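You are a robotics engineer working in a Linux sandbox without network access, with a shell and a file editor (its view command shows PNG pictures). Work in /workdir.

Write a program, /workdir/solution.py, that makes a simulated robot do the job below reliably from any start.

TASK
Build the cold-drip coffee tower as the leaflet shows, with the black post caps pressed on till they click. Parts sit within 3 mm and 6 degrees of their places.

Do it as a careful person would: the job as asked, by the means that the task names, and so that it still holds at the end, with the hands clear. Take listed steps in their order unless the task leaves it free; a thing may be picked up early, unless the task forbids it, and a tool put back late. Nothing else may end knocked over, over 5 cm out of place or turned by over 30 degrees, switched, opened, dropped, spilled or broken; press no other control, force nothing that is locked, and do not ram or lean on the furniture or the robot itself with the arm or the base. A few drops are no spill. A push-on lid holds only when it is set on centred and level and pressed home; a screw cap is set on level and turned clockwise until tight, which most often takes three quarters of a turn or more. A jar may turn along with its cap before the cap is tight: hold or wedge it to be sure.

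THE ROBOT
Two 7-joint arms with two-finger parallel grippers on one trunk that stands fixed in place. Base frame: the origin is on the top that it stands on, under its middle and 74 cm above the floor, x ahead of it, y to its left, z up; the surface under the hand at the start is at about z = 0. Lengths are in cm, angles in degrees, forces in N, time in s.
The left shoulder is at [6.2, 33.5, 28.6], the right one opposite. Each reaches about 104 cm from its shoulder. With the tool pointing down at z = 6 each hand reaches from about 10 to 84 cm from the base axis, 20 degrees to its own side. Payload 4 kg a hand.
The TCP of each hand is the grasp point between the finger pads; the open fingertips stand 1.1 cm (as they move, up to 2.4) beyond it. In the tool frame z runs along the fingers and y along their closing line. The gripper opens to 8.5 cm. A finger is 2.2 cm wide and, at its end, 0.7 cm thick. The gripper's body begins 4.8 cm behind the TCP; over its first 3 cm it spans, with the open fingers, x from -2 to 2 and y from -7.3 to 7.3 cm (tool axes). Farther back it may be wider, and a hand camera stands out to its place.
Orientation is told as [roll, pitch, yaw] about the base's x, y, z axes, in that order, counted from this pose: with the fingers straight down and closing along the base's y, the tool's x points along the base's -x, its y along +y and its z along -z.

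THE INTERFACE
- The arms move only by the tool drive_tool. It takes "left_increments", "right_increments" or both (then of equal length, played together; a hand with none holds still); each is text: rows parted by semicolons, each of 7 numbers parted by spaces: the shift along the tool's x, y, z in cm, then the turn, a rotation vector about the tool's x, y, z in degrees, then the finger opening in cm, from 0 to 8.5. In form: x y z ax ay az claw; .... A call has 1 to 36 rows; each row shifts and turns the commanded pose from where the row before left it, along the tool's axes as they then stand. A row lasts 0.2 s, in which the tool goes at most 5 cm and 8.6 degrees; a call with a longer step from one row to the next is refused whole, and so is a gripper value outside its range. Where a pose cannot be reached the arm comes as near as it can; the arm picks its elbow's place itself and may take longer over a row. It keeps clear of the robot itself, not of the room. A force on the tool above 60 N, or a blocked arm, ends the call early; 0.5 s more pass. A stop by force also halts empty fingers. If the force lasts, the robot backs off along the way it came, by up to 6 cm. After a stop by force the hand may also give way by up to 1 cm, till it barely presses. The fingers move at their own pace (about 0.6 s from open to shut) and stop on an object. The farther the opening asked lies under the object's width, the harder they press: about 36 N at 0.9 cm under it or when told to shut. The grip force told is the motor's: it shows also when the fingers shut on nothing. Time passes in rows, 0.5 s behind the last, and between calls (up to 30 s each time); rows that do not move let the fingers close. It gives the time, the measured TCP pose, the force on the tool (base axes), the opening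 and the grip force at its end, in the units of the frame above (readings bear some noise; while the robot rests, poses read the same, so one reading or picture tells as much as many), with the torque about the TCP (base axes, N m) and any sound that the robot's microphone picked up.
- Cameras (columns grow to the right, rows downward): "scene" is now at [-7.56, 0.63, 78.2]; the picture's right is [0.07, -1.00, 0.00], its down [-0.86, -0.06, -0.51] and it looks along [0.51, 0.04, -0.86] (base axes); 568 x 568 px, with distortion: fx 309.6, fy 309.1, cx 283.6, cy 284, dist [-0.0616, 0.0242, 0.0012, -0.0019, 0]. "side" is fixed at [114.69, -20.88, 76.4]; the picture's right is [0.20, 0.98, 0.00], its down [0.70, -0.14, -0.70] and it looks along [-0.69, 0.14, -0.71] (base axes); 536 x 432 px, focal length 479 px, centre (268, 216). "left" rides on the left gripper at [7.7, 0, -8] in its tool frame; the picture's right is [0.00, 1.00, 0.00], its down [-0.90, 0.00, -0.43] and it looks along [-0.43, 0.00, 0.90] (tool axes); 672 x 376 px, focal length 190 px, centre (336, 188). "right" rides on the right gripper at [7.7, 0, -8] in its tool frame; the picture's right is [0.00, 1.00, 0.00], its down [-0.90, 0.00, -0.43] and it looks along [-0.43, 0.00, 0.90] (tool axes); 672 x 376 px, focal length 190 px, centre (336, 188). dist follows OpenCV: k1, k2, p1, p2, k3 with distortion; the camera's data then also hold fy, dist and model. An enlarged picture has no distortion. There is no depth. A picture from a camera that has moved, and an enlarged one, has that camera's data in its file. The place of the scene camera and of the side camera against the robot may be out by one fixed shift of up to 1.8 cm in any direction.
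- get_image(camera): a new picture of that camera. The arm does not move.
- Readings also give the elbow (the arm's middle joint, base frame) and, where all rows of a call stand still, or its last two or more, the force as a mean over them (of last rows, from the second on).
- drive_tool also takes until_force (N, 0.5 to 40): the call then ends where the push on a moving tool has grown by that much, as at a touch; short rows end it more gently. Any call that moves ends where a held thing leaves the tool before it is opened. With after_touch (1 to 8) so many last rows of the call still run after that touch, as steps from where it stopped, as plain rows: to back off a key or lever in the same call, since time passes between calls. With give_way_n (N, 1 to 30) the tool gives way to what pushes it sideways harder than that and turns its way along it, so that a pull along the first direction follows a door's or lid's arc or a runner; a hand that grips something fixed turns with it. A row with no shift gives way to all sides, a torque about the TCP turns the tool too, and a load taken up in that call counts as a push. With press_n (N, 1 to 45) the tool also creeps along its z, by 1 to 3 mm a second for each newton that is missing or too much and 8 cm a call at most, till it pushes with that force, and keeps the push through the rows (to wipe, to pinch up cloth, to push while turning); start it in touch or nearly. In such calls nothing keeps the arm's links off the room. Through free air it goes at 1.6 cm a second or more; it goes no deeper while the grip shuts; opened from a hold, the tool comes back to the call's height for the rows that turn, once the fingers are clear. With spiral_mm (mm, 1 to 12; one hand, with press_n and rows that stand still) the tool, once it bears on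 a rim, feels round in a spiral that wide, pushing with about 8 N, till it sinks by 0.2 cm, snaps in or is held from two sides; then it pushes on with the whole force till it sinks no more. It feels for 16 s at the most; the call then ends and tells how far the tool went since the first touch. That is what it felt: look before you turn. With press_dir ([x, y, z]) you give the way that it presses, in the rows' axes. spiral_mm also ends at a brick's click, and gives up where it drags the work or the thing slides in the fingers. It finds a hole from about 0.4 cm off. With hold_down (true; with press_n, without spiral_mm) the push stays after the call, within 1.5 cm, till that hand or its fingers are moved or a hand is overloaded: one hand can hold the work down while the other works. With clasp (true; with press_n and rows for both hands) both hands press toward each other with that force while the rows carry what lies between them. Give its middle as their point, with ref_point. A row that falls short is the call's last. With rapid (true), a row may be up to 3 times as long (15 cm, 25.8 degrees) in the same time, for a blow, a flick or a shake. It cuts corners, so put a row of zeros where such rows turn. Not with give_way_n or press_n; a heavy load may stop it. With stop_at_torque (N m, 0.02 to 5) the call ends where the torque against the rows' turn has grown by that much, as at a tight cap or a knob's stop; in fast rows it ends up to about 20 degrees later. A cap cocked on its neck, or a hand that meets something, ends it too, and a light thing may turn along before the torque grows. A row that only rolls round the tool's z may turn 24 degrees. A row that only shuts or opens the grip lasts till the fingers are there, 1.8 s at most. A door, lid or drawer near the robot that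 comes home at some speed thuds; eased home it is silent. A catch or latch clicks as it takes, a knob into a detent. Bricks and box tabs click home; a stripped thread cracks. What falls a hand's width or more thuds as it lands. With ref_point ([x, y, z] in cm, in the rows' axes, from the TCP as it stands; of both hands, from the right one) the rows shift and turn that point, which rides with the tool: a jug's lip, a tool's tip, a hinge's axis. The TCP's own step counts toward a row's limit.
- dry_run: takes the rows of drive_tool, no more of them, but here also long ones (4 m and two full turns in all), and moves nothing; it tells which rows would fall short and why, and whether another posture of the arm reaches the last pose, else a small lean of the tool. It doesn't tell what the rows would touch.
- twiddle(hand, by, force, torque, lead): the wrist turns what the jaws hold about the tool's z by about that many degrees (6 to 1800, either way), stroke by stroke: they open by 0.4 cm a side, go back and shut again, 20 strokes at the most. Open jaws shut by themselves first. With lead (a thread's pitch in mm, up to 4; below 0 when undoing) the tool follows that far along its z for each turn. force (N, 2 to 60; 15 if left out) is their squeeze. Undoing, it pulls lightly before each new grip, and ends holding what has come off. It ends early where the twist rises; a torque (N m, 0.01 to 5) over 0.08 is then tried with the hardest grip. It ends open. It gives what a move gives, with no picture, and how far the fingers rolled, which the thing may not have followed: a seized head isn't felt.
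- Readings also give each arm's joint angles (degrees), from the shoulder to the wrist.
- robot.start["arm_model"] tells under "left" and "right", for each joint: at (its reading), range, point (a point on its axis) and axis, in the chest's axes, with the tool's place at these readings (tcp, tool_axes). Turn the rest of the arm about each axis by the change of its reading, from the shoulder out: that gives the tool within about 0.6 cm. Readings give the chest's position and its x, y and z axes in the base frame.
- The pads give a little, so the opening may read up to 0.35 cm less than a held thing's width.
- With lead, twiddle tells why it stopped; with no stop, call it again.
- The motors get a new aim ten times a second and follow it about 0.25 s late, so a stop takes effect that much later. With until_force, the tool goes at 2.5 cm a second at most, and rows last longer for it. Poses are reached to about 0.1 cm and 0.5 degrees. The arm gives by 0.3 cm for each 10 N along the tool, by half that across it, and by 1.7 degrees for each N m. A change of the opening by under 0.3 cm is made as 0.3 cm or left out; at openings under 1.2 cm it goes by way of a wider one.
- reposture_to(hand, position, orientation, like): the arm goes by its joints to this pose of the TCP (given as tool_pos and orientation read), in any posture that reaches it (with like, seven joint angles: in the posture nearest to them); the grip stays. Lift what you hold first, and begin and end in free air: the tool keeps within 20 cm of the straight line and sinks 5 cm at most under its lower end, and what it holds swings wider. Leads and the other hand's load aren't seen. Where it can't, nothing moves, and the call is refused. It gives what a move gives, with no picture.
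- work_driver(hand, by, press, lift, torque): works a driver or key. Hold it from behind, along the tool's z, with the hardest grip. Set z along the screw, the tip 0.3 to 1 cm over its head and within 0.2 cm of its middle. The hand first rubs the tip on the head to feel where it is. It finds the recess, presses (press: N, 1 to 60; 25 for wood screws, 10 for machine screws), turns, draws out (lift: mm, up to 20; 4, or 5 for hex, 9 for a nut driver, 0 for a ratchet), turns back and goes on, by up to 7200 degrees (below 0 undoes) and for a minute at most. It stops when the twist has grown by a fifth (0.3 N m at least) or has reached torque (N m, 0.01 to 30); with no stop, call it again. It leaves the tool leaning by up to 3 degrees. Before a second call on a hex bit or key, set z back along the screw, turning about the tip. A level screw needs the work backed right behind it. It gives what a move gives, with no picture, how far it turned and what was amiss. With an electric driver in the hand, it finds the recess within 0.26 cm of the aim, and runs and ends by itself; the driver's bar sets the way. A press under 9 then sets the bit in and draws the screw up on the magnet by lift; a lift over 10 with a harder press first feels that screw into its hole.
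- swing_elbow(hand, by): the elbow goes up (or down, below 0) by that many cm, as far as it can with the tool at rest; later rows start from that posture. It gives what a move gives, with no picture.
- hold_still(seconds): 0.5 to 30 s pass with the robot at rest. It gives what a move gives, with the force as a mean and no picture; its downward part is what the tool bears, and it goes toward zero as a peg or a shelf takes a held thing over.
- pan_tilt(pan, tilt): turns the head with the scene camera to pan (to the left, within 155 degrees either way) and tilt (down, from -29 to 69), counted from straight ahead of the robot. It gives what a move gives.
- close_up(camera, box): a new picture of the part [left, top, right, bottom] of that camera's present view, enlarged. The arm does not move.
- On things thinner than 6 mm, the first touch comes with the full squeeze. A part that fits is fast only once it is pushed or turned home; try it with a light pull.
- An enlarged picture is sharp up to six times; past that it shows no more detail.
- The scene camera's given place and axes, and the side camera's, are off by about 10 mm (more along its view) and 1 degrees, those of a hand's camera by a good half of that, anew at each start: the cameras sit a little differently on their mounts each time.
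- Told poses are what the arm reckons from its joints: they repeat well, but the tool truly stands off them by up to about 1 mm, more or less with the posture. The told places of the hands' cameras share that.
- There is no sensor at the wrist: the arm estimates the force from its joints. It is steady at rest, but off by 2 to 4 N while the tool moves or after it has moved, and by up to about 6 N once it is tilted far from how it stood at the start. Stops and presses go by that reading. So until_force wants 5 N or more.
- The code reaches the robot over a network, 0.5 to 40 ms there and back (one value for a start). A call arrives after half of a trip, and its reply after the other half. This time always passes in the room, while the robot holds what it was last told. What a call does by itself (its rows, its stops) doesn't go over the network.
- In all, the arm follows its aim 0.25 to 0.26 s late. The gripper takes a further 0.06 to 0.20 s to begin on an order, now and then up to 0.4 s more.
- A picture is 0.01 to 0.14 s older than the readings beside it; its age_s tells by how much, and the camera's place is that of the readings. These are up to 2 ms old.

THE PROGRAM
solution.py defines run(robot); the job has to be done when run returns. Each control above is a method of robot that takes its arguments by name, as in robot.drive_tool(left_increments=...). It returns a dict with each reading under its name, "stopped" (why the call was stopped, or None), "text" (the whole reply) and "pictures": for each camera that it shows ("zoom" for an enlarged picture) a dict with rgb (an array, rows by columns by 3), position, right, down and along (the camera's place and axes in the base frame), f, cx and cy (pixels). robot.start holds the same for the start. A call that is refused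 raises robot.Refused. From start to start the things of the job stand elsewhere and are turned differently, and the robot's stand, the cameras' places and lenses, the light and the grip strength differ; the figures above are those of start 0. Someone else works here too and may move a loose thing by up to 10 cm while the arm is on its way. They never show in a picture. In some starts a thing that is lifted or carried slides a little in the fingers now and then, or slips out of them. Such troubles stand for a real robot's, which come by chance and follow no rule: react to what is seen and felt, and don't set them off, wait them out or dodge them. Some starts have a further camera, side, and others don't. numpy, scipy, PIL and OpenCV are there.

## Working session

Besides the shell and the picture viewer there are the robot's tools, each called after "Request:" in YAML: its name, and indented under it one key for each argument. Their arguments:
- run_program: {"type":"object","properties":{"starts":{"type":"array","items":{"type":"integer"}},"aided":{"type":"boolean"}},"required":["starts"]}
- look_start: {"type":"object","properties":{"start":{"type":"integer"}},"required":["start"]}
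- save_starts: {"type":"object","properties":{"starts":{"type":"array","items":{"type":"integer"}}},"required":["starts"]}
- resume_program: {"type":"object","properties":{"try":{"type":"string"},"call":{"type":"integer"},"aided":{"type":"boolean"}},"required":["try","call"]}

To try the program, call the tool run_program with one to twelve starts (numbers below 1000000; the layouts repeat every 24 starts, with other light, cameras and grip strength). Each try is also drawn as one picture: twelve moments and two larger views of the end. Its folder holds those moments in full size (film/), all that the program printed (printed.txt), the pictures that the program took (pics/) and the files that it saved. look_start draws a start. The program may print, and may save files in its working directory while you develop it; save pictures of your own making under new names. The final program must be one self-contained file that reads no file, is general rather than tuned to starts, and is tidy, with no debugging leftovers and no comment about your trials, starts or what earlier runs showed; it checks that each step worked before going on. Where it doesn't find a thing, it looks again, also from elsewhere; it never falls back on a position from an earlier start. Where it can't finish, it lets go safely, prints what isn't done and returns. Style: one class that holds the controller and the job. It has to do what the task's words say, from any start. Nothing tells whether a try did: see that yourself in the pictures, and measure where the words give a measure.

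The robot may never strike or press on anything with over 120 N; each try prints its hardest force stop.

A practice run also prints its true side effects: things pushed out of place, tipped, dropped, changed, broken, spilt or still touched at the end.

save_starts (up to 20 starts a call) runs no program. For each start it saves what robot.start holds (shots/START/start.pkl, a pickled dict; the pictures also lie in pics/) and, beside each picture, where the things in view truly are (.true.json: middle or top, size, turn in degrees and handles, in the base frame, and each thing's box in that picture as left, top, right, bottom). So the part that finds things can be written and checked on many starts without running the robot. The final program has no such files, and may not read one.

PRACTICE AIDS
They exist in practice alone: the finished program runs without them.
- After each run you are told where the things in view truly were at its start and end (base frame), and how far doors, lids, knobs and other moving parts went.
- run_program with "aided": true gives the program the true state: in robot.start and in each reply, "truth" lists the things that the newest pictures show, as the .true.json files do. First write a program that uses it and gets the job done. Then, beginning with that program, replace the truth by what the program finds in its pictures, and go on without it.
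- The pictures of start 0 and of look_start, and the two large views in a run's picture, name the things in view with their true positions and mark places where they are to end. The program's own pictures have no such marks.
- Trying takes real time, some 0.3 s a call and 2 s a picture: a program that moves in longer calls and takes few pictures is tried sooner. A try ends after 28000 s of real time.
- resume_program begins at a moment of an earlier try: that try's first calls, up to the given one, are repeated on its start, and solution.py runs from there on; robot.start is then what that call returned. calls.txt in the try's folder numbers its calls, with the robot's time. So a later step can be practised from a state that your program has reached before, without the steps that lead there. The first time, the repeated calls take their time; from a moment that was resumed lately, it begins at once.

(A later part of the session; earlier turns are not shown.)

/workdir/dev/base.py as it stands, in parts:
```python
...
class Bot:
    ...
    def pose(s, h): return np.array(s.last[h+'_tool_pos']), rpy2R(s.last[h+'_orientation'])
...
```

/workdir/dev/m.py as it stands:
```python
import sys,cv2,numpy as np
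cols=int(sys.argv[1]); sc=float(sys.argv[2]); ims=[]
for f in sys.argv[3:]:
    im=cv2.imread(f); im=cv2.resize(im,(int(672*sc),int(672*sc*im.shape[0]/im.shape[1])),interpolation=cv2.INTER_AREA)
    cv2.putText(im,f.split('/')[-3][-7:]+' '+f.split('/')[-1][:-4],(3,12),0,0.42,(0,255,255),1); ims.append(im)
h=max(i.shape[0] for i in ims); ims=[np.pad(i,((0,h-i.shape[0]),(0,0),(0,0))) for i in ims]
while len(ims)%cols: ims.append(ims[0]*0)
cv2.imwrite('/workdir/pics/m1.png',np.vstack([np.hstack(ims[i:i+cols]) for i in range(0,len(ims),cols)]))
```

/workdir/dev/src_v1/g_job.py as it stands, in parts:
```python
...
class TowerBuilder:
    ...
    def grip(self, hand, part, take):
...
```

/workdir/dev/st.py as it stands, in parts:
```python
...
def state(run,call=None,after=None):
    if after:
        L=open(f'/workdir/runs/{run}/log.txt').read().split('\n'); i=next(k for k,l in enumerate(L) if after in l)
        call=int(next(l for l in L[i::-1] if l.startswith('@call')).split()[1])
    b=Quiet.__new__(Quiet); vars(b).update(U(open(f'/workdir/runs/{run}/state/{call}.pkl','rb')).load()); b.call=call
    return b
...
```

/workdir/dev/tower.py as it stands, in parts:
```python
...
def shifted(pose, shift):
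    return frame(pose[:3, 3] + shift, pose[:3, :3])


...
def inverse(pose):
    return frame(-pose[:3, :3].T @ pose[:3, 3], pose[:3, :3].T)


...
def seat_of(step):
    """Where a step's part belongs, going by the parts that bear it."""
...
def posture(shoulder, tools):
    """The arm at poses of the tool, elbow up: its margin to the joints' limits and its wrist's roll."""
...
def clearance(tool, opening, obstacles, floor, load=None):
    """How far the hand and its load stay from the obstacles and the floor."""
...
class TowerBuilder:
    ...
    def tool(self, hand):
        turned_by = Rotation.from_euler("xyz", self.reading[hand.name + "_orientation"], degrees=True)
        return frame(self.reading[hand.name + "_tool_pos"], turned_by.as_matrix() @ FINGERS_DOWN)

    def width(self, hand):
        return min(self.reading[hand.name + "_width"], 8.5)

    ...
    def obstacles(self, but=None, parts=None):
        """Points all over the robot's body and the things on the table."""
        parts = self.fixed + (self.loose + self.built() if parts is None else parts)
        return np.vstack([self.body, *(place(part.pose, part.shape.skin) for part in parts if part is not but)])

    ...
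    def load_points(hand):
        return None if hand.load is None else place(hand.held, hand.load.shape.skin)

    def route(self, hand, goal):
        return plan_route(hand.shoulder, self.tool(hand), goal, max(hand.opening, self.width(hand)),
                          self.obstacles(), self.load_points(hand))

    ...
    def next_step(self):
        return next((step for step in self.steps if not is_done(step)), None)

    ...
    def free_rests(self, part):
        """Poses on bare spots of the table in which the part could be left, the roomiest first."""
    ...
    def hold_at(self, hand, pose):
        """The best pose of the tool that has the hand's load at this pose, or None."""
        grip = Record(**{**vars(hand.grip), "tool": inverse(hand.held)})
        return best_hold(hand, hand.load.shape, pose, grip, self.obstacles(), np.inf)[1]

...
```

```bash
cd /workdir && ls runs/028_start104/ runs/028_start104/film; sed -n 505,530p runs/028_start104/calls.txt | cut -c1-200; ls runs/028_start104/pics | tail -20; python3 dev/m.py 2 1 runs/028_start104/dbg/150_held_postcap.jpg runs/028_start104/dbg/151_seat_mapleshelf.jpg runs/028_start104/dbg/152_seat_mapleshelf.jpg runs/028_start104/dbg/153_held_postcap.jpg
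```

```text
runs/028_start104/:
calls.txt
dbg
film
film.png
log.txt
pics
printed.txt
solution.py
state
truth83.pkl

runs/028_start104/film:
00_0s.png
01_45s.png
02_76s.png
03_143s.png
04_181s.png
05_255s.png
06_320s.png
07_445s.png
08_552s.png
09_774s.png
10_908s.png
11_1055s.png
505 653.2 s close_up
506 655.6 s drive_tool
507 655.6 s close_up
508 656.9 s drive_tool
509 658.4 s drive_tool
510 659.4 s drive_tool
511 659.4 s close_up
512 663.2 s drive_tool
513 663.3 s close_up
514 664.8 s drive_tool
515 664.8 s close_up
516 664.9 s close_up
517 667.4 s drive_tool
518 667.4 s close_up
519 668.9 s drive_tool
520 669.8 s drive_tool
521 671.7 s drive_tool
522 673.8 s drive_tool
523 674.9 s drive_tool
524 675.0 s close_up
525 677.2 s drive_tool
526 678.4 s drive_tool
527 678.4 s close_up
528 695.3 s drive_tool
529 696.2 s drive_tool
530 696.2 s close_up
987_zoom.json
987_zoom.png
988_zoom.json
988_zoom.png
989_zoom.json
989_zoom.png
990_zoom.json
990_zoom.png
992_zoom.json
992_zoom.png
993_zoom.json
993_zoom.png
994_zoom.json
994_zoom.png
995_zoom.json
995_zoom.png
996_zoom.json
996_zoom.png
997_zoom.json
997_zoom.png
```

View /workdir/pics/m1.png

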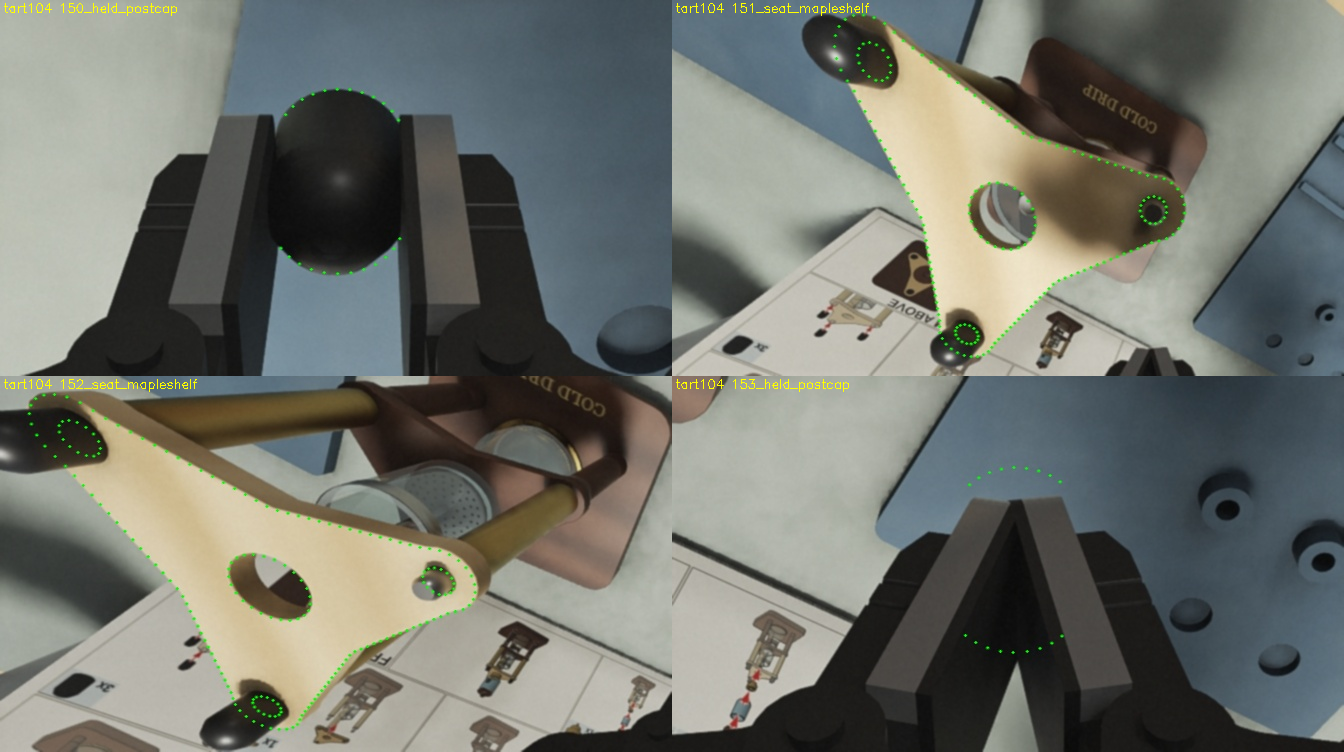

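```bash
cd /workdir && cat > solution.py <<'EOF'
import cv2
def run(robot):
    for cam in ("right", "scene"):
        r = robot.get_image(camera=cam)
        cv2.imwrite(f"probe_{cam}.png", r["pictures"][cam]["rgb"][..., ::-1])
        t = r["truth"]; t = t["things"] if isinstance(t, dict) else t
        print(cam, r["right_tool_pos"], r["right_width"], r["right_grasp_force"], [(x["centre"], x["tilt"]) for x in t if "cap" in x["name"]])
    z = robot.close_up(camera="right", box=[186, 208, 486, 376])
    cv2.imwrite("probe_zoom.png", z["pictures"]["zoom"]["rgb"][..., ::-1])
EOF
```

```text
(no output)
```

Request:
resume_program:
  try: "028_start104"
  call: 516
  aided: true

```text
start 104: the program crashed; ended at 665 s after 1 calls; force stops 0; side effects: drip cap1 is still touched; picture: runs/029_start104/film.png
truly, at the start (base frame, cm): coffee tower base middle [44.3, 6.2, 1.3], turned 93.0 degrees; walnut post middle [44.4, -36.2, 7.8], turned 89.0 degrees; brass post middle [38.0, -33.4, 6.6], turned 89.0 degrees; walnut post middle [44.5, -30.7, 7.8], turned 89.0 degrees; brass post middle [38.1, -27.9, 6.6], turned 89.0 degrees; walnut post middle [44.6, -25.2, 7.8], turned 89.0 degrees; brass post middle [38.2, -22.4, 6.6], turned 89.0 degrees; walnut shelf middle [56.9, -31.4, 2.5], turned 89.0 degrees; maple shelf middle [54.4, -20.9, 2.5], turned 149.0 degrees; coffee carafe middle [36.6, 22.2, 5.2], turned -47.0 degrees; brewing cup middle [47.3, 35.0, 5.0], turned 87.0 degrees; steel filter middle [57.7, 21.9, 4.8], turned -139.0 degrees; brass dripper middle [54.9, 30.1, 3.2], turned -53.0 degrees; water funnel middle [56.2, 46.0, 5.6], turned 158.0 degrees; funnel lid middle [66.7, 41.1, 2.4], turned 31.0 degrees; post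 cap middle [45.2, -19.2, 2.3], turned -1.0 degrees
truly, at the end (base frame, cm): coffee tower base middle [44.3, 6.2, 1.3], turned 93.0 degrees; walnut post middle [37.7, 5.9, 7.5], turned -160.0 degrees; brass post middle [48.0, 0.7, 18.7], turned 128.0 degrees; walnut post middle [47.3, 12.1, 7.5], turned 123.0 degrees; brass post middle [37.7, 5.9, 18.7], turned 73.0 degrees; walnut post middle [47.9, 0.7, 7.5], turned 54.0 degrees; brass post middle [47.4, 12.1, 18.7], turned 88.0 degrees; walnut shelf middle [42.7, 6.1, 12.2], turned 93.0 degrees; maple shelf middle [45.3, 4.8, 23.2], turned -147.0 degrees; coffee carafe middle [44.4, 6.3, 6.2], turned -61.0 degrees; brewing cup middle [44.4, 6.2, 14.9], turned 59.0 degrees; steel filter middle [44.4, 6.3, 16.7], turned -165.0 degrees; brass dripper middle [54.9, 30.1, 3.2], turned -53.0 degrees; water funnel middle [56.2, 46.0, 5.6], turned 158.0 degrees; funnel lid middle [66.7, 41.1, 2.4], turned 31.0 degrees; post cap middle [37.7, 5.9, 24.8], turned -2.0 degrees
Traceback (most recent call last):
  File "solution.py", line 7, in run
    print(cam, r["right_tool_pos"], r["right_width"], r["right_grasp_force"], [(x["centre"], x["tilt"]) for x in t if "cap" in x["name"]])
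               ~^^^^^^^^^^^^^^^^^^
KeyError: 'right_tool_pos'
```

View /workdir/runs/029_start104/probe_right.png

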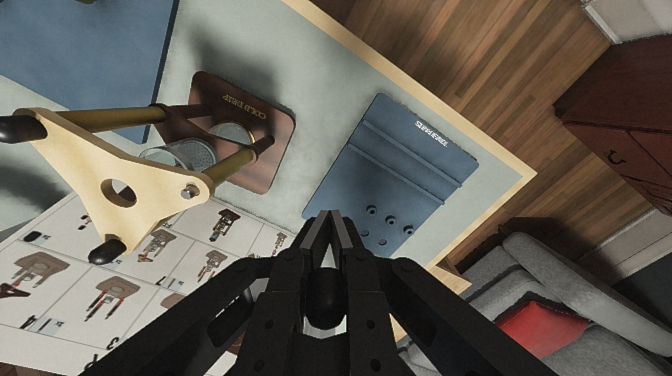

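View /workdir/runs/029_start104/film.png

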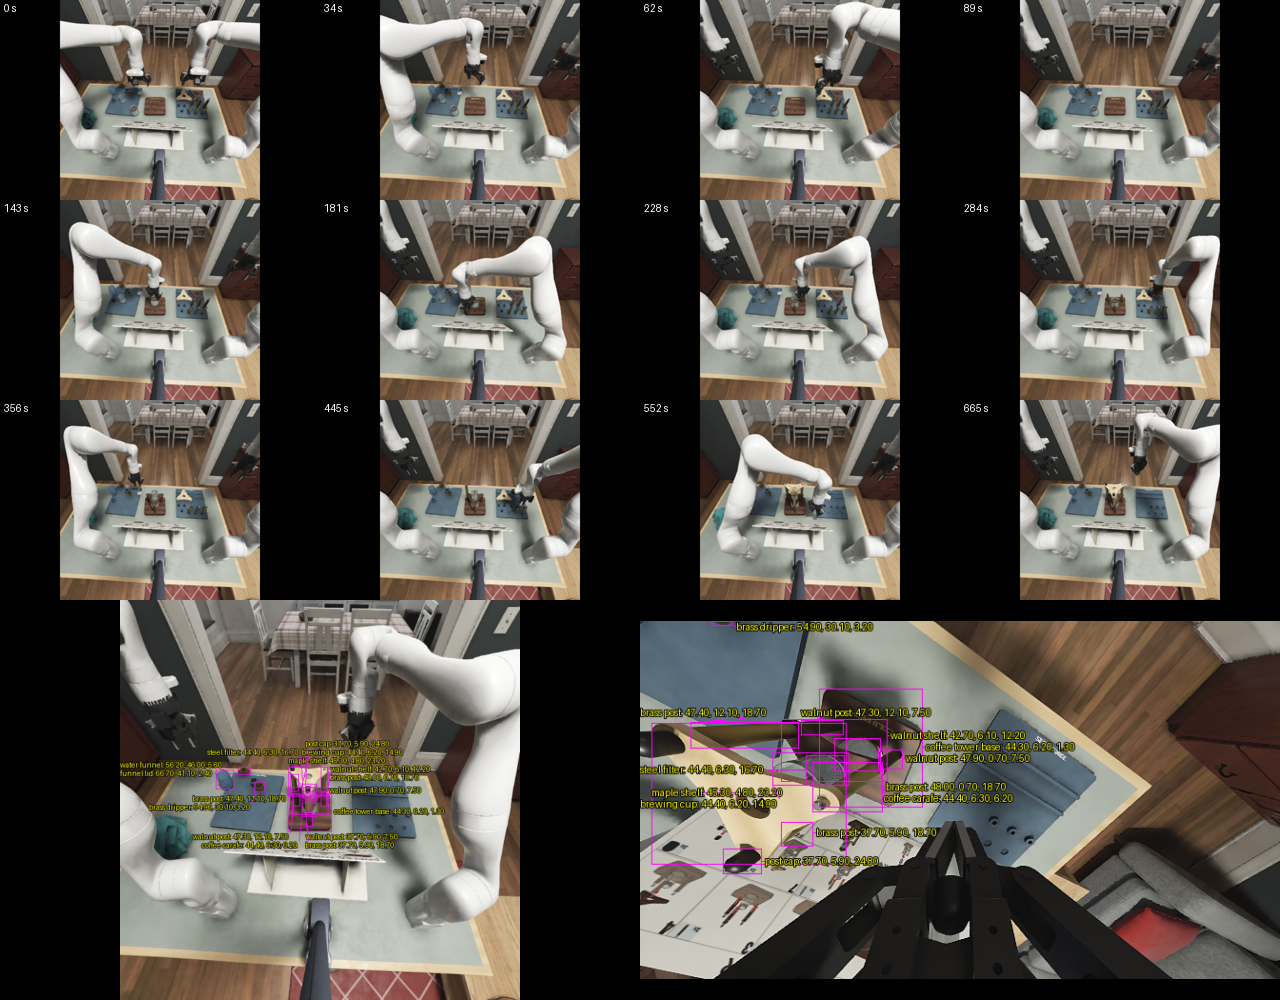

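```bash
cd /workdir && sed -n '325,400p' runs/028_start104/log.txt | cut -c1-200; ls runs/028_start104/state; cat dev/st.py dev/ed.py
```

```text
   pressed to {} [0.15 0.07 0.77] [-2.2, -0.8, 13.9]
   held 0.11 w 1.48 foot [ 0.01 -0.    0.01] turn [ 0.  0. -0.]
   SPIRAL ['the right tool went since the first touch: [-0.03, -0.06, 0.01]']
   pressing [48.18  0.68 26.86] [-0.2, 3.1, 5.5]
   pressed to {'spiral_mm': 4} [ 0.05 -0.05  0.78] [0.8, 2.8, 3.6]
   held 0.13 w 1.48 foot [ 0.01 -0.    0.03] turn [-0.  0. -0.]
SETBACK the post cap does not go into its seat 846.9
@call 653 troubled True real 2094
SETBACK the right hand finds no free way 852.5
@call 655 troubled True real 2103
base [44.33  6.37 -0.02] 0.27 old 0.23
@call 713 troubled False real 2161
SETBACK the post cap cannot be seated from this grip 879.6
@call 713 troubled True real 2161
SETBACK the right hand finds no free way 879.6
@call 713 troubled True real 2163
base [44.32  6.34 -0.05] 0.27 old 0.23
@call 773 troubled False real 2227
SETBACK the post cap cannot be seated from this grip 913.5
@call 773 troubled True real 2227
SETBACK the right hand finds no free way 913.5
@call 773 troubled True real 2229
base [44.31  6.37 -0.09] 0.29 old 0.23
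@call 833 troubled False real 2294
SETBACK the post cap cannot be seated from this grip 944.7
@call 833 troubled True real 2294
SETBACK the right hand finds no free way 944.7
@call 833 troubled True real 2296
base [44.33  6.35 -0.07] 0.30 old 0.29
@call 891 troubled False real 2362
SETBACK the post cap cannot be seated from this grip 974.2
@call 891 troubled True real 2362
SETBACK the right hand finds no free way 974.2
@call 891 troubled True real 2365
base [44.31  6.37 -0.06] 0.26 old 0.26
@call 949 troubled False real 2433
SETBACK the post cap cannot be seated from this grip 1004.5
0.pkl
113.pkl
144.pkl
174.pkl
204.pkl
231.pkl
265.pkl
293.pkl
326.pkl
358.pkl
386.pkl
415.pkl
462.pkl
497.pkl
553.pkl
613.pkl
653.pkl
655.pkl
713.pkl
773.pkl
83.pkl
833.pkl
891.pkl
949.pkl
first.pk
from sv import *
def state(run,call=None,after=None):
    if after:
        L=open(f'/workdir/runs/{run}/log.txt').read().split('\n'); i=next(k for k,l in enumerate(L) if after in l)
        call=int(next(l for l in L[i::-1] if l.startswith('@call')).split()[1])
    b=Quiet.__new__(Quiet); vars(b).update(U(open(f'/workdir/runs/{run}/state/{call}.pkl','rb')).load()); b.call=call
    return b
def top_view(b,extra=(),size=900):
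    im=np.full((size,size,3),255,'u1'); P=lambda p:(int(size/2-p[1]*7.5),int(size-60-p[0]*9*7.5/9))
    for s,r in zip(*b.spots):
        if r>=1: cv2.circle(im,P(s),2,(190,240,190) if r<2 else (0,200,0),-1)
    o=b.obstacles()
    for p in o[np.argsort(o[:,2])]: cv2.circle(im,P(p),1,(int(min(p[2]*9,255)),0,int(max(200-p[2]*9,0))),-1)
    for pts,col in extra:
        for p in pts: cv2.circle(im,P(p),1,col,-1)
    return im[200:]
def near_views(run,b,hand,t0,n=2,dist=20):
    """the first n single pictures after robot time t0"""
    calls=[l.split() for l in open(f'/workdir/runs/{run}/calls.txt')]; out=[]
    k=0
    fs=sorted(glob.glob(f'/workdir/runs/{run}/pics/*_zoom.json'),key=lambda f:int(os.path.basename(f).split('_')[0]))
    times=[float(c[1]) for c in calls if c[-1]=='close_up']
    for f,t in zip(fs,times):
        if t>t0 and len(out)<n:
            v=view_of(b,hand,('one',[f],json.load(open(f))),dist); out.append(v)
    return out
def edit(p,*pairs):
    p='/workdir/'+p; s=open(p).read()
    for a,b in pairs:
        assert s.count(a)>=1,(p,a)
        s=s.replace(a,b)
    open(p,'w').write(s)
def between(p,start,end,new):
    p='/workdir/'+p; s=open(p).read()
    i=s.index(start); j=s.index(end,i+1) if end else len(s)
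    open(p,'w').write(s[:i]+new+s[j:])
```

```bash
cd /workdir/dev && cat sv.py | head -40; cat > g30.py <<'EOF'
from st import *
for call in (653,655,713):
    b=state('028_start104',call); h=b.hands[1]
    print(call,'tool',b.tool(h)[:3,3].round(1),'held',h.held[:3,3].round(2),'nominal',inverse(h.grip.tool)[:3,3].round(2),'w',b.width(h),h.opening, 'loose',[p.shape.name for p in b.loose], 'fail',len(h.failures))
    print('  fixed',[(p.shape.name,p.pose[:3,3].round(1)) for p in b.fixed],'base',b.base.pose[:3,3].round(1))
    rests=b.free_rests(h.load); print('  rests',[r[:3,3].round(1) for r in rests])
    for r in rests[:4]:
        t=b.hold_at(h,shifted(r,.6*Z))
        if t is None: print('   none'); continue
        g=shifted(t,2.5*Z); print('   ',g[:3,3].round(1),b.route(h,g) is not None, clearance(g,b.width(h),b.obstacles(),TRAY_TOP,b.load_points(h)), posture(h.shoulder,g))
    st=b.next_step(); print('  seat',b.hold_at(h,seat_of(st)) is not None)
EOF
python3 g30.py
```

```text
# recorded surveys of a run, as views
from debug import *
import glob
class Fake: pass
class Quiet(Debug):
    def log(self,*w): pass
    def keep(self,*a): pass
def recorded(run):
    """list of surveys; each is [left panoramas, right panoramas] of file lists; plus the calibration pictures"""
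    fs=sorted(glob.glob(f'/workdir/runs/{run}/pics/*_zoom.json'),key=lambda f:int(os.path.basename(f).split('_')[0]))
    J=[json.load(open(f)) for f in fs]; items=[]; k=0
    while k<len(fs):
        if k+5<len(fs) and all(np.allclose(J[k]['position'],J[k+i]['position'],atol=0.3) for i in range(6)) and J[k]['cx']>900 and J[k+2]['cx']<0:
            items.append(('pan',fs[k:k+6],J[k])); k+=6
        else: items.append(('one',[fs[k]],J[k])); k+=1
    return items
def picture(item):
    ims=[cv2.imread(f[:-4]+'png')[...,::-1] for f in item[1]]
    return np.vstack([np.hstack(ims[:3]),np.hstack(ims[3:])]) if len(ims)>1 else ims[0]
def view_of(b,hand,item,dist=None):
    j=item[2]; cam=b.told_camera(j); tool=cam@inverse(hand.mount); rgb=picture(item)
    v=make_view(cam@hand.mount_error,j['f'],(j['cx'],j['cy']),rgb.shape[1::-1],tool,8.5)
    return with_picture(v,rgb,dist or tool[2,3]+8)
def setup(run):
    r=Fake(); r.start=pickle.load(open('/workdir/shots/0/start.pkl','rb')); b=Quiet(r)
    items=recorded(run); groups=[]
    for it in items:
        if not groups or groups[-1][0][0]!=it[0]: groups.append([])
        groups[-1].append(it)
    cache=f'/workdir/runs/{run}/cal.pkl'
    if not os.path.exists(cache):
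        for hand,pans,cal in zip(b.hands,groups[0:4:2],groups[1:4:2]):
            P_=[view_of(b,hand,i) for i in pans]
            base=max((p for v in P_ for p in find(BASE,upright_stances(BASE,[0]),[v],(10,-40),(80,40),2)),key=lambda p:p.score)
            base.pose=frame(base.pose[:3,3]*(1,1,0),turn(Z*bearing(base.pose[:3,0]))); views=[]
            for it in cal[:5]:
                views.append(view_of(b,hand,it,30)); b.fit_mount(hand,base,views,1.2,P_)
            b.fit_mount(hand,base,views+P_,0.4,[])
        pickle.dump((base.pose,[h.mount_error for h in b.hands]),open(cache,'wb'))
    b.base.pose,errs=pickle.load(open(cache,'rb')); b.fixed=[b.base]
653 tool [48.1  0.6 29.6] held [-0.07 -0.06  2.36] nominal [0.   0.   2.79] w 1.48 0.0 loose ['water funnel', 'brass dripper', 'funnel lid'] fail 2
  fixed [('base', array([44.2,  6.3,  0.1])), ('leaflet', array([28.9,  4.7,  0.2])), ('collar', array([ 44.6, -25.2,   1.3])), ('collar', array([ 44.5, -30.7,   1.4])), ('collar', array([ 44.4, -36.2,   1.4]))] base [44.2  6.3  0.1]
  rests [array([39. , 36.5,  1.2]), array([27. , 37.5,  1.2]), array([62. , 14. ,  1.2]), array([46. , 26.5,  1.2]), array([39. , 37.6,  2.1]), array([39. , 37.9,  2.1]), array([38.6, 37.5,  2.1]), array([38.4, 37. ,  2.1]), array([39.5, 36. ,  2.1]), array([40. , 36.1,  2.1]), array([40.4, 36.5,  2.1]), array([40.6, 37. ,  2.1]), array([40.4, 37.5,  2.1]), array([40. , 37.9,  2.1]), array([38.6, 36.5,  2.1]), array([39. , 36.1,  2.1]), array([62.5, 13. ,  2.1]), array([28.6, 37.5,  2.1]), array([28.4, 38. ,  2.1]), array([28. , 38.4,  2.1]), array([63. , 14. ,  2.1]), array([62. , 15. ,  2.1]), array([61.1, 13.5,  2.1]), array([61.5, 13.1,  2.1]), array([62.5, 13.1,  2.1]), array([62.9, 13.5,  2.1]), array([46. , 27.6,  2.1]), array([45.5, 27.4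,  2.1]), array([45.1, 27. ,  2.1]), array([45. , 26.5,  2.1]), array([46.5, 25.6,  2.1]), array([46.9, 26. ,  2.1]), array([47. , 26.5,  2.1]), array([46.9, 27. ,  2.1]), array([46.5, 27.4,  2.1]), array([61. , 14. ,  2.1]), array([59. , -6.5,  2.1]), array([61. , 13.9,  2.1]), array([60.6, 13.5,  2.1]), array([62.4, 13.5,  2.1]), array([62. , 13.9,  2.1]), array([45.6, 25.5,  2.1]), array([46.5, 25. ,  2.1]), array([60.5, -6.6,  2.1]), array([46.5, 26.1,  2.1]), array([59.1, -7. ,  2.1]), array([59.5, -7.4,  2.1]), array([59.5, -5. ,  2.1]), array([59. , -5.1,  2.1]), array([58.6, -5.5,  2.1]), array([60.5, -5.9,  2.1]), array([60.9, -5.5,  2.1]), array([39., 37.,  2.]), array([39.4, 36.3,  2. ]), array([39.2, 36.9,  2. ]), array([39.3, 37.4,  2. ]), array([39.1, 37.2,  2. ]), array([39., 37.,  2.]), array([39.1, 36.8,  2. ]), array([39.3, 36.6,  2. ]), array([39.5, 36.5,  2. ]), array([39.7, 36.6,  2. ]), array([40., 37.,  2.]), array([39.9, 37.2,  2. ]), array([62.1, 14.2,  2. ]), array([62.3, 13.6,  2. ]), array([62.5, 13.5,  2. ]), array([27.3, 37.9,  2. ]), array([27.1, 37.7,  2. ]), array([27.3, 37.1,  2. ]), array([27.5, 37. ,  2. ]), array([28. , 37.5,  2. ]), array([27.9, 37.7,  2. ]), array([46.2, 26.9,  2. ]), array([27.4, 37.3,  2. ]), array([61.8, 14.4,  2. ]), array([62.4, 13.8,  2. ]), array([62.5, 14. ,  2. ]), array([62.4, 14.2,  2. ]), array([62.2, 14.4,  2. ]), array([62. , 14.5,  2. ]), array([61.5, 14. ,  2. ]), array([61.6, 13.8,  2. ]), array([62.2, 13.6,  2. ]), array([46., 27.,  2.]), array([45.8, 26.9,  2. ]), array([45.6, 26.7,  2. ]), array([45.5, 26.5,  2. ]), array([45.6, 26.3,  2. ]), array([45.8, 26.1,  2. ]), array([46., 26.,  2.]), array([46.2, 26.1,  2. ]), array([46.4, 26.3,  2. ]), array([46.5, 26.5,  2. ]), array([46.4, 26.7,  2. ]),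 array([59.5, -6.5,  2. ]), array([60.2, -6.1,  2. ]), array([60., -6.,  2.]), array([59.6, -6.7,  2. ]), array([60.2, -6.9,  2. ]), array([39. , 37.5,  2.8]), array([39. , 37.2,  3.4]), array([39. , 37.9,  2.8]), array([38.6, 37.5,  2.8]), array([38.5, 37. ,  2.8]), array([39. , 36.1,  2.8]), array([39.5, 36. ,  2.8]), array([40. , 36.1,  2.8]), array([40.4, 36.5,  2.8]), array([40.5, 37. ,  2.8]), array([40.4, 37.5,  2.8]), array([40. , 37.9,  2.8]), array([39.1, 37.6,  3.4]), array([38.9, 36.6,  3.4]), array([39.1, 36.4,  3.4]), array([39.5, 36.3,  3.4]), array([39.9, 36.4,  3.4]), array([40.1, 36.6,  3.4]), array([40.2, 37. ,  3.4]), array([40.1, 37.4,  3.4]), array([39.9, 37.6,  3.4]), array([38.6, 36.5,  2.8]), array([38.9, 37.4,  3.4]), array([38.8, 37. ,  3.4]), array([62.5, 13. ,  2.8]), array([62.5, 13.3,  3.4]), array([28.5, 37.5,  2.8]), array([28.4, 38. ,  2.8]), array([28. , 38.4,  2.8]), array([26.9, 37.9,  3.4]), array([27.5, 36.8,  3.4]), array([28.2, 37.5,  3.4]), array([28.1, 37.9,  3.4]), array([63. , 14. ,  2.8]), array([62.5, 14.9,  2.8]), array([62.6, 14.4,  3.4]), array([62. , 15. ,  2.8]), array([61.1, 14.5,  2.8]), array([61.5, 13.1,  2.8]), array([62.5, 13.1,  2.8]), array([62.9, 13.5,  2.8]), array([61.3, 14. ,  3.4]), array([61.4, 13.6,  3.4]), array([61.6, 13.4,  3.4]), array([62.4, 13.4,  3.4]), array([61.1, 12. ,  2.8]), array([61.4, 12.9,  3.4]), array([62.4, 14.6,  3.4]), array([46. , 27.5,  2.8]), array([45.5, 27.4,  2.8]), array([45.1, 27. ,  2.8]), array([45. , 26.5,  2.8]), array([45.5, 25.6,  2.8]), array([46.5, 25.6,  2.8]), array([46.9, 26. ,  2.8]), array([47. , 26.5,  2.8]), array([46.9, 27. ,  2.8]), array([46.5, 27.4,  2.8]), array([46. , 27.2,  3.4]), array([45.6, 27.1,  3.4]), array([45.6, 25.9,  3.4]), array([46. , 25.8,  3.4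]), array([46.4, 25.9,  3.4]), array([46.6, 26.1,  3.4]), array([46.7, 26.5,  3.4]), array([46.6, 26.9,  3.4]), array([46.4, 27.1,  3.4]), array([61.5, 14.9,  2.8]), array([61. , 14. ,  2.8]), array([61.6, 14.6,  3.4]), array([59. , -6.5,  2.8]), array([59.3, -6.5,  3.4]), array([62.4, 13.5,  2.8]), array([61.5, 13.7,  3.4]), array([62.1, 12.6,  3.4]), array([62.2, 13. ,  3.4]), array([45.6, 25.5,  2.8]), array([46.5, 25. ,  2.8]), array([45.9, 26.4,  3.4]), array([45.9, 25.6,  3.4]), array([60.5, -6.5,  2.8]), array([46.3, 25.5,  3.4]), array([25.6, 37.5,  2.8]), array([26.1, 37.6,  3.4]), array([59.1, -7. ,  2.8]), array([59.5, -7.4,  2.8]), array([60. , -5.8,  3.4]), array([59.4, -6.9,  3.4]), array([59.5, -5. ,  2.8]), array([59. , -5.1,  2.8]), array([60.4, -6.5,  2.8]), array([59.9, -6.6,  3.4]), array([60.1, -6.4,  3.4]), array([59.9, -5.4,  3.4]), array([60.5, -5.9,  2.8]), array([59.6, -5.6,  3.4])]
   none
   none
   none
    [46.  26.4  6.7] False 1.7232247978009418 (np.float64(1.783318934413785), np.float64(130.60335336775069))
  seat False
655 tool [ 43.9 -44.   38.2] held [-0.07 -0.06  2.36] nominal [0.   0.   2.79] w 1.48 0.0 loose ['water funnel', 'brass dripper', 'funnel lid'] fail 2
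  fixed [('base', array([44.2,  6.3,  0.1])), ('leaflet', array([28.9,  4.7,  0.2])), ('collar', array([ 44.6, -25.2,   1.3])), ('collar', array([ 44.5, -30.7,   1.4])), ('collar', array([ 44.4, -36.2,   1.4]))] base [44.2  6.3  0.1]
  rests [array([39. , 36.5,  1.2]), array([27. , 37.5,  1.2]), array([62. , 14. ,  1.2]), array([46. , 26.5,  1.2]), array([39. , 37.6,  2.1]), array([39. , 37.9,  2.1]), array([38.6, 37.5,  2.1]), array([38.4, 37. ,  2.1]), array([39.5, 36. ,  2.1]), array([40. , 36.1,  2.1]), array([40.4, 36.5,  2.1]), array([40.6, 37. ,  2.1]), array([40.4, 37.5,  2.1]), array([40. , 37.9,  2.1]), array([38.6, 36.5,  2.1]), array([39. , 36.1,  2.1]), array([62.5, 13. ,  2.1]), array([28.6, 37.5,  2.1]), array([28.4, 38. ,  2.1]), array([28. , 38.4,  2.1]), array([63. , 14. ,  2.1]), array([62. , 15. ,  2.1]), array([61.1, 13.5,  2.1]), array([61.5, 13.1,  2.1]), array([62.5, 13.1,  2.1]), array([62.9, 13.5,  2.1]), array([46. , 27.6,  2.1]), array([45.5, 27.4,  2.1]), array([45.1, 27. ,  2.1]), array([45. , 26.5,  2.1]), array([46.5, 25.6,  2.1]), array([46.9, 26. ,  2.1]), array([47. , 26.5,  2.1]), array([46.9, 27. ,  2.1]), array([46.5, 27.4,  2.1]), array([61. , 14. ,  2.1]), array([59. , -6.5,  2.1]), array([61. , 13.9,  2.1]), array([60.6, 13.5,  2.1]), array([62.4, 13.5,  2.1]), array([62. , 13.9,  2.1]), array([45.6, 25.5,  2.1]), array([46.5, 25. ,  2.1]), array([60.5, -6.6,  2.1]), array([46.5, 26.1,  2.1]), array([59.1, -7. ,  2.1]), array([59.5, -7.4,  2.1]), array([59.5, -5. ,  2.1]), array([59. , -5.1,  2.1]), array([58.6, -5.5,  2.1]), array([60.5, -5.9,  2.1]), array([60.9, -5.5,  2.1]), array([39., 37.,  2.]), array([39.4, 36.3,  2. ]), array([39.2, 36.9,  2. ]), array([39.3, 37.4,  2. ]), array([39.1, 37.2,  2. ]), array([39., 37.,  2.]),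 array([39.1, 36.8,  2. ]), array([39.3, 36.6,  2. ]), array([39.5, 36.5,  2. ]), array([39.7, 36.6,  2. ]), array([40., 37.,  2.]), array([39.9, 37.2,  2. ]), array([62.1, 14.2,  2. ]), array([62.3, 13.6,  2. ]), array([62.5, 13.5,  2. ]), array([27.3, 37.9,  2. ]), array([27.1, 37.7,  2. ]), array([27.3, 37.1,  2. ]), array([27.5, 37. ,  2. ]), array([28. , 37.5,  2. ]), array([27.9, 37.7,  2. ]), array([46.2, 26.9,  2. ]), array([27.4, 37.3,  2. ]), array([61.8, 14.4,  2. ]), array([62.4, 13.8,  2. ]), array([62.5, 14. ,  2. ]), array([62.4, 14.2,  2. ]), array([62.2, 14.4,  2. ]), array([62. , 14.5,  2. ]), array([61.5, 14. ,  2. ]), array([61.6, 13.8,  2. ]), array([62.2, 13.6,  2. ]), array([46., 27.,  2.]), array([45.8, 26.9,  2. ]), array([45.6, 26.7,  2. ]), array([45.5, 26.5,  2. ]), array([45.6, 26.3,  2. ]), array([45.8, 26.1,  2. ]), array([46., 26.,  2.]), array([46.2, 26.1,  2. ]), array([46.4, 26.3,  2. ]), array([46.5, 26.5,  2. ]), array([46.4, 26.7,  2. ]), array([59.5, -6.5,  2. ]), array([60.2, -6.1,  2. ]), array([60., -6.,  2.]), array([59.6, -6.7,  2. ]), array([60.2, -6.9,  2. ]), array([39. , 37.5,  2.8]), array([39. , 37.2,  3.4]), array([39. , 37.9,  2.8]), array([38.6, 37.5,  2.8]), array([38.5, 37. ,  2.8]), array([39. , 36.1,  2.8]), array([39.5, 36. ,  2.8]), array([40. , 36.1,  2.8]), array([40.4, 36.5,  2.8]), array([40.5, 37. ,  2.8]), array([40.4, 37.5,  2.8]), array([40. , 37.9,  2.8]), array([39.1, 37.6,  3.4]), array([38.9, 36.6,  3.4]), array([39.1, 36.4,  3.4]), array([39.5, 36.3,  3.4]), array([39.9, 36.4,  3.4]), array([40.1, 36.6,  3.4]), array([40.2, 37. ,  3.4]), array([40.1, 37.4,  3.4]), array([39.9, 37.6,  3.4]), array([38.6, 36.5,  2.8]), array([38.9, 37.4,  3.4]), array([38.8, 37. ,  3.4]), array([62.5, 13. ,  2.8]), array([62.5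, 13.3,  3.4]), array([28.5, 37.5,  2.8]), array([28.4, 38. ,  2.8]), array([28. , 38.4,  2.8]), array([26.9, 37.9,  3.4]), array([27.5, 36.8,  3.4]), array([28.2, 37.5,  3.4]), array([28.1, 37.9,  3.4]), array([63. , 14. ,  2.8]), array([62.5, 14.9,  2.8]), array([62.6, 14.4,  3.4]), array([62. , 15. ,  2.8]), array([61.1, 14.5,  2.8]), array([61.5, 13.1,  2.8]), array([62.5, 13.1,  2.8]), array([62.9, 13.5,  2.8]), array([61.3, 14. ,  3.4]), array([61.4, 13.6,  3.4]), array([61.6, 13.4,  3.4]), array([62.4, 13.4,  3.4]), array([61.1, 12. ,  2.8]), array([61.4, 12.9,  3.4]), array([62.4, 14.6,  3.4]), array([46. , 27.5,  2.8]), array([45.5, 27.4,  2.8]), array([45.1, 27. ,  2.8]), array([45. , 26.5,  2.8]), array([45.5, 25.6,  2.8]), array([46.5, 25.6,  2.8]), array([46.9, 26. ,  2.8]), array([47. , 26.5,  2.8]), array([46.9, 27. ,  2.8]), array([46.5, 27.4,  2.8]), array([46. , 27.2,  3.4]), array([45.6, 27.1,  3.4]), array([45.6, 25.9,  3.4]), array([46. , 25.8,  3.4]), array([46.4, 25.9,  3.4]), array([46.6, 26.1,  3.4]), array([46.7, 26.5,  3.4]), array([46.6, 26.9,  3.4]), array([46.4, 27.1,  3.4]), array([61.5, 14.9,  2.8]), array([61. , 14. ,  2.8]), array([61.6, 14.6,  3.4]), array([59. , -6.5,  2.8]), array([59.3, -6.5,  3.4]), array([62.4, 13.5,  2.8]), array([61.5, 13.7,  3.4]), array([62.1, 12.6,  3.4]), array([62.2, 13. ,  3.4]), array([45.6, 25.5,  2.8]), array([46.5, 25. ,  2.8]), array([45.9, 26.4,  3.4]), array([45.9, 25.6,  3.4]), array([60.5, -6.5,  2.8]), array([46.3, 25.5,  3.4]), array([25.6, 37.5,  2.8]), array([26.1, 37.6,  3.4]), array([59.1, -7. ,  2.8]), array([59.5, -7.4,  2.8]), array([60. , -5.8,  3.4]), array([59.4, -6.9,  3.4]), array([59.5, -5. ,  2.8]), array([59. , -5.1,  2.8]), array([60.4, -6.5,  2.8]), array([59.9, -6.6,  3.4]), array([60.1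, -6.4,  3.4]), array([59.9, -5.4,  3.4]), array([60.5, -5.9,  2.8]), array([59.6, -5.6,  3.4])]
   none
   none
   none
    [46.  26.4  6.7] False 1.7232247978009418 (np.float64(1.783318934413785), np.float64(130.60335336775069))
  seat False
713 tool [ 44.1 -44.   38. ] held [-0.07 -0.06  2.36] nominal [0.   0.   2.79] w 1.48 0.0 loose ['water funnel', 'brass dripper', 'funnel lid'] fail 2
  fixed [('base', array([44.2,  6.3,  0.1])), ('leaflet', array([28.9,  4.7,  0.2])), ('collar', array([ 44.6, -25.2,   1.3])), ('collar', array([ 44.5, -30.7,   1.4])), ('collar', array([ 44.4, -36.2,   1.4]))] base [44.2  6.3  0.1]
  rests [array([39. , 36.5,  1.2]), array([27. , 37.5,  1.2]), array([62. , 14. ,  1.2]), array([46. , 26.5,  1.2]), array([39. , 37.6,  2.1]), array([39. , 37.9,  2.1]), array([38.6, 37.5,  2.1]), array([38.4, 37. ,  2.1]), array([39.5, 36. ,  2.1]), array([40. , 36.1,  2.1]), array([40.4, 36.5,  2.1]), array([40.6, 37. ,  2.1]), array([40.4, 37.5,  2.1]), array([40. , 37.9,  2.1]), array([38.6, 36.5,  2.1]), array([39. , 36.1,  2.1]), array([62.5, 13. ,  2.1]), array([28.6, 37.5,  2.1]), array([28.4, 38. ,  2.1]), array([28. , 38.4,  2.1]), array([63. , 14. ,  2.1]), array([62. , 15. ,  2.1]), array([61.1, 13.5,  2.1]), array([61.5, 13.1,  2.1]), array([62.5, 13.1,  2.1]), array([62.9, 13.5,  2.1]), array([46. , 27.6,  2.1]), array([45.5, 27.4,  2.1]), array([45.1, 27. ,  2.1]), array([45. , 26.5,  2.1]), array([46.5, 25.6,  2.1]), array([46.9, 26. ,  2.1]), array([47. , 26.5,  2.1]), array([46.9, 27. ,  2.1]), array([46.5, 27.4,  2.1]), array([61. , 14. ,  2.1]), array([59. , -6.5,  2.1]), array([61. , 13.9,  2.1]), array([60.6, 13.5,  2.1]), array([62.4, 13.5,  2.1]), array([62. , 13.9,  2.1]), array([45.6, 25.5,  2.1]), array([46.5, 25. ,  2.1]), array([60.5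, -6.6,  2.1]), array([46.5, 26.1,  2.1]), array([59.1, -7. ,  2.1]), array([59.5, -7.4,  2.1]), array([59.5, -5. ,  2.1]), array([59. , -5.1,  2.1]), array([58.6, -5.5,  2.1]), array([60.5, -5.9,  2.1]), array([60.9, -5.5,  2.1]), array([39., 37.,  2.]), array([39.4, 36.3,  2. ]), array([39.2, 36.9,  2. ]), array([39.3, 37.4,  2. ]), array([39.1, 37.2,  2. ]), array([39., 37.,  2.]), array([39.1, 36.8,  2. ]), array([39.3, 36.6,  2. ]), array([39.5, 36.5,  2. ]), array([39.7, 36.6,  2. ]), array([40., 37.,  2.]), array([39.9, 37.2,  2. ]), array([62.1, 14.2,  2. ]), array([62.3, 13.6,  2. ]), array([62.5, 13.5,  2. ]), array([27.3, 37.9,  2. ]), array([27.1, 37.7,  2. ]), array([27.3, 37.1,  2. ]), array([27.5, 37. ,  2. ]), array([28. , 37.5,  2. ]), array([27.9, 37.7,  2. ]), array([46.2, 26.9,  2. ]), array([27.4, 37.3,  2. ]), array([61.8, 14.4,  2. ]), array([62.4, 13.8,  2. ]), array([62.5, 14. ,  2. ]), array([62.4, 14.2,  2. ]), array([62.2, 14.4,  2. ]), array([62. , 14.5,  2. ]), array([61.5, 14. ,  2. ]), array([61.6, 13.8,  2. ]), array([62.2, 13.6,  2. ]), array([46., 27.,  2.]), array([45.8, 26.9,  2. ]), array([45.6, 26.7,  2. ]), array([45.5, 26.5,  2. ]), array([45.6, 26.3,  2. ]), array([45.8, 26.1,  2. ]), array([46., 26.,  2.]), array([46.2, 26.1,  2. ]), array([46.4, 26.3,  2. ]), array([46.5, 26.5,  2. ]), array([46.4, 26.7,  2. ]), array([59.5, -6.5,  2. ]), array([60.2, -6.1,  2. ]), array([60., -6.,  2.]), array([59.6, -6.7,  2. ]), array([60.2, -6.9,  2. ]), array([39. , 37.5,  2.8]), array([39. , 37.2,  3.4]), array([39. , 37.9,  2.8]), array([38.6, 37.5,  2.8]), array([38.5, 37. ,  2.8]), array([39. , 36.1,  2.8]), array([39.5, 36. ,  2.8]), array([40. , 36.1,  2.8]), array([40.4, 36.5,  2.8]), array([40.5, 37. ,  2.8]), array([40.4, 37.5,  2.8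]), array([40. , 37.9,  2.8]), array([39.1, 37.6,  3.4]), array([38.9, 36.6,  3.4]), array([39.1, 36.4,  3.4]), array([39.5, 36.3,  3.4]), array([39.9, 36.4,  3.4]), array([40.1, 36.6,  3.4]), array([40.2, 37. ,  3.4]), array([40.1, 37.4,  3.4]), array([39.9, 37.6,  3.4]), array([38.6, 36.5,  2.8]), array([38.9, 37.4,  3.4]), array([38.8, 37. ,  3.4]), array([62.5, 13. ,  2.8]), array([62.5, 13.3,  3.4]), array([28.5, 37.5,  2.8]), array([28.4, 38. ,  2.8]), array([28. , 38.4,  2.8]), array([26.9, 37.9,  3.4]), array([27.5, 36.8,  3.4]), array([28.2, 37.5,  3.4]), array([28.1, 37.9,  3.4]), array([63. , 14. ,  2.8]), array([62.5, 14.9,  2.8]), array([62.6, 14.4,  3.4]), array([62. , 15. ,  2.8]), array([61.1, 14.5,  2.8]), array([61.5, 13.1,  2.8]), array([62.5, 13.1,  2.8]), array([62.9, 13.5,  2.8]), array([61.3, 14. ,  3.4]), array([61.4, 13.6,  3.4]), array([61.6, 13.4,  3.4]), array([62.4, 13.4,  3.4]), array([61.1, 12. ,  2.8]), array([61.4, 12.9,  3.4]), array([62.4, 14.6,  3.4]), array([46. , 27.5,  2.8]), array([45.5, 27.4,  2.8]), array([45.1, 27. ,  2.8]), array([45. , 26.5,  2.8]), array([45.5, 25.6,  2.8]), array([46.5, 25.6,  2.8]), array([46.9, 26. ,  2.8]), array([47. , 26.5,  2.8]), array([46.9, 27. ,  2.8]), array([46.5, 27.4,  2.8]), array([46. , 27.2,  3.4]), array([45.6, 27.1,  3.4]), array([45.6, 25.9,  3.4]), array([46. , 25.8,  3.4]), array([46.4, 25.9,  3.4]), array([46.6, 26.1,  3.4]), array([46.7, 26.5,  3.4]), array([46.6, 26.9,  3.4]), array([46.4, 27.1,  3.4]), array([61.5, 14.9,  2.8]), array([61. , 14. ,  2.8]), array([61.6, 14.6,  3.4]), array([59. , -6.5,  2.8]), array([59.3, -6.5,  3.4]), array([62.4, 13.5,  2.8]), array([61.5, 13.7,  3.4]), array([62.1, 12.6,  3.4]), array([62.2, 13. ,  3.4]), array([45.6, 25.5,  2.8]), array([46.5, 25.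 ,  2.8]), array([45.9, 26.4,  3.4]), array([45.9, 25.6,  3.4]), array([60.5, -6.5,  2.8]), array([46.3, 25.5,  3.4]), array([25.6, 37.5,  2.8]), array([26.1, 37.6,  3.4]), array([59.1, -7. ,  2.8]), array([59.5, -7.4,  2.8]), array([60. , -5.8,  3.4]), array([59.4, -6.9,  3.4]), array([59.5, -5. ,  2.8]), array([59. , -5.1,  2.8]), array([60.4, -6.5,  2.8]), array([59.9, -6.6,  3.4]), array([60.1, -6.4,  3.4]), array([59.9, -5.4,  3.4]), array([60.5, -5.9,  2.8]), array([59.6, -5.6,  3.4])]
   none
   none
   none
    [46.  26.4  6.7] False 1.7232247978009418 (np.float64(1.783318934413785), np.float64(130.60335336775069))
  seat False
```

```bash
cd /workdir && python3 - <<'EOF'
import glob,re,collections
low=[]; H=collections.Counter()
for f in sorted(glob.glob('runs/02[3-8]_*/log.txt')):
    L=[l for l in open(f).read().split('\n') if 'settle' not in l]; name=''
    for i,l in enumerate(L):
        if ' hand, t ' in l: name=l.split(',')[0]
        if l.startswith('   held') and L[i-1].startswith('   bearer') and L[i+1].startswith('   held'):
            a,b=float(l.split()[1]),float(L[i+1].split()[1]); H[round(max(a,b)*20)/20]+=1
            if min(a,b)<0.4 and '104' not in f: low.append((f[5:17],name,a,b))
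print(sorted(H.items())); print(low)
EOF
```

```text
[(0.05, 1), (0.15, 3), (0.35, 1), (0.4, 2), (0.45, 4), (0.5, 4), (0.55, 25), (0.6, 54), (0.65, 148), (0.7, 143), (0.75, 74), (0.8, 63), (0.85, 13)]
[('023_start5/l', 'brewing cup', 0.37, 0.41), ('024_start6/l', 'brass dripper', 0.43, 0.36), ('026_start2/l', 'post cap', 0.36, 0.33)]
```

```bash
cd /workdir && sed -n '/^def rests_of/,/^def /p;/^def bare_spots/,/^def /p;/^def settled/,/^def /p' src/e_search.py; grep "DROP\|   S \|shift to\|SETBACK\|met at\|set down\|drag" runs/028_start106/log.txt | cut -c1-200
```

```text
def settled(shape, pose):
    """The pose into which a part tips when it is let go on a flat top."""
    tipped = turn(unit(np.cross(Z, pose[:3, 2])) * (shape.tips_to[tilt_of(pose)] - tilt_of(pose))) @ pose[:3, :3]
    rest = resting(shape, tipped, place(pose, shape.skin)[:, 2].min())
    return shifted(rest, (place(pose, shape.middle) - place(rest, shape.middle)) * (1, 1, 0))


def upright_stances(shape, floors):
def bare_spots(views, landmarks):
    """Spots on the table, each with the radius round it in which two of the views show no edges.

    Only what lies between things that stand on the table is taken to be table.
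    """
    xs, ys = np.arange(12, 76, SPOT_CELL), span(60, SPOT_CELL)
    spots, radii = grid(xs, ys, [TRAY_TOP / 2]), []
    on_table = Delaunay(np.array(landmarks)[:, :2]).find_simplex(spots[:, :2]) >= 0
    for view in views:
        pixels = project(view, spots).clip(-1e4, 1e4)
        strength = np.dstack([sample(maps, pixels.reshape(len(xs), -1, 2)) for maps in direction_maps(view)]).max(2)
        bare = (strength < 128 + 30) & (inside(view, pixels) & ~hidden(view, spots)).reshape(strength.shape)
        _, flaws, sizes, _ = cv2.connectedComponentsWithStats(np.uint8(~bare))
        bare |= sizes[flaws, cv2.CC_STAT_AREA] < 3
        radii.append(cv2.distanceTransform(np.uint8(bare), cv2.DIST_L2, 3).ravel() * SPOT_CELL)
    return spots * (1, 1, 0), np.sort(radii, 0)[-2] * on_table


def rests_of(shape):
def rests_of(shape):
    """Poses with its middle over the origin in which a part could be let go, each with its merit.

    It may stand or lie; a squat part may also be let go askew, to tip into one of those poses.
    """
    steady = [tilt for tilt in range(150) if np.all(shape.tips_to[max(tilt - 8, 0):tilt + 9] == tilt)]
    askew = [tilt for tilt in TIPPING_TILTS
             if shape.height < 4 and not shape.folds and shape.tips_to[tilt + 12] < tilt]
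    for tilt in steady + askew:
        for yaw in range(0, 360 if tilt else 120 if shape.folds else 1, 30):
            stance = resting(shape, turn(Z * yaw) @ turn(X * tilt), TRAY_TOP + 0.4 * (tilt in askew))
            merit = 8 * (shape.tips_to[tilt] == 0) - 16 * (tilt in askew)
            yield shifted(stance, place(stance, shape.middle) * (-1, -1, 0)), merit


SETBACK the brass dripper has gone from its place 670.7
   S  water funnel [39.07 27.22  4.8 ] tilt 51.7 score 0.62 merit 0.56 rival 0.23
   S  brass dripper [38.97 14.92  2.01] tilt 179.8 score 0.59 merit 0.53 rival 0.25
shift to brass dripper [58.   24.    4.03] tilt 105.0
   set down brass dripper [58.12 23.96  3.71] tilt 104.8 [-0.8, 0.5, -2.0]
SETBACK the brass dripper did not stay where it was put 764.8
   S  water funnel [39.08 27.24  4.81] tilt 51.7 score 0.64 merit 0.58 rival 0.20
   S  brass dripper [58.98 23.21  2.58] tilt 57.4 score 0.64 merit 0.57 rival 0.26
```

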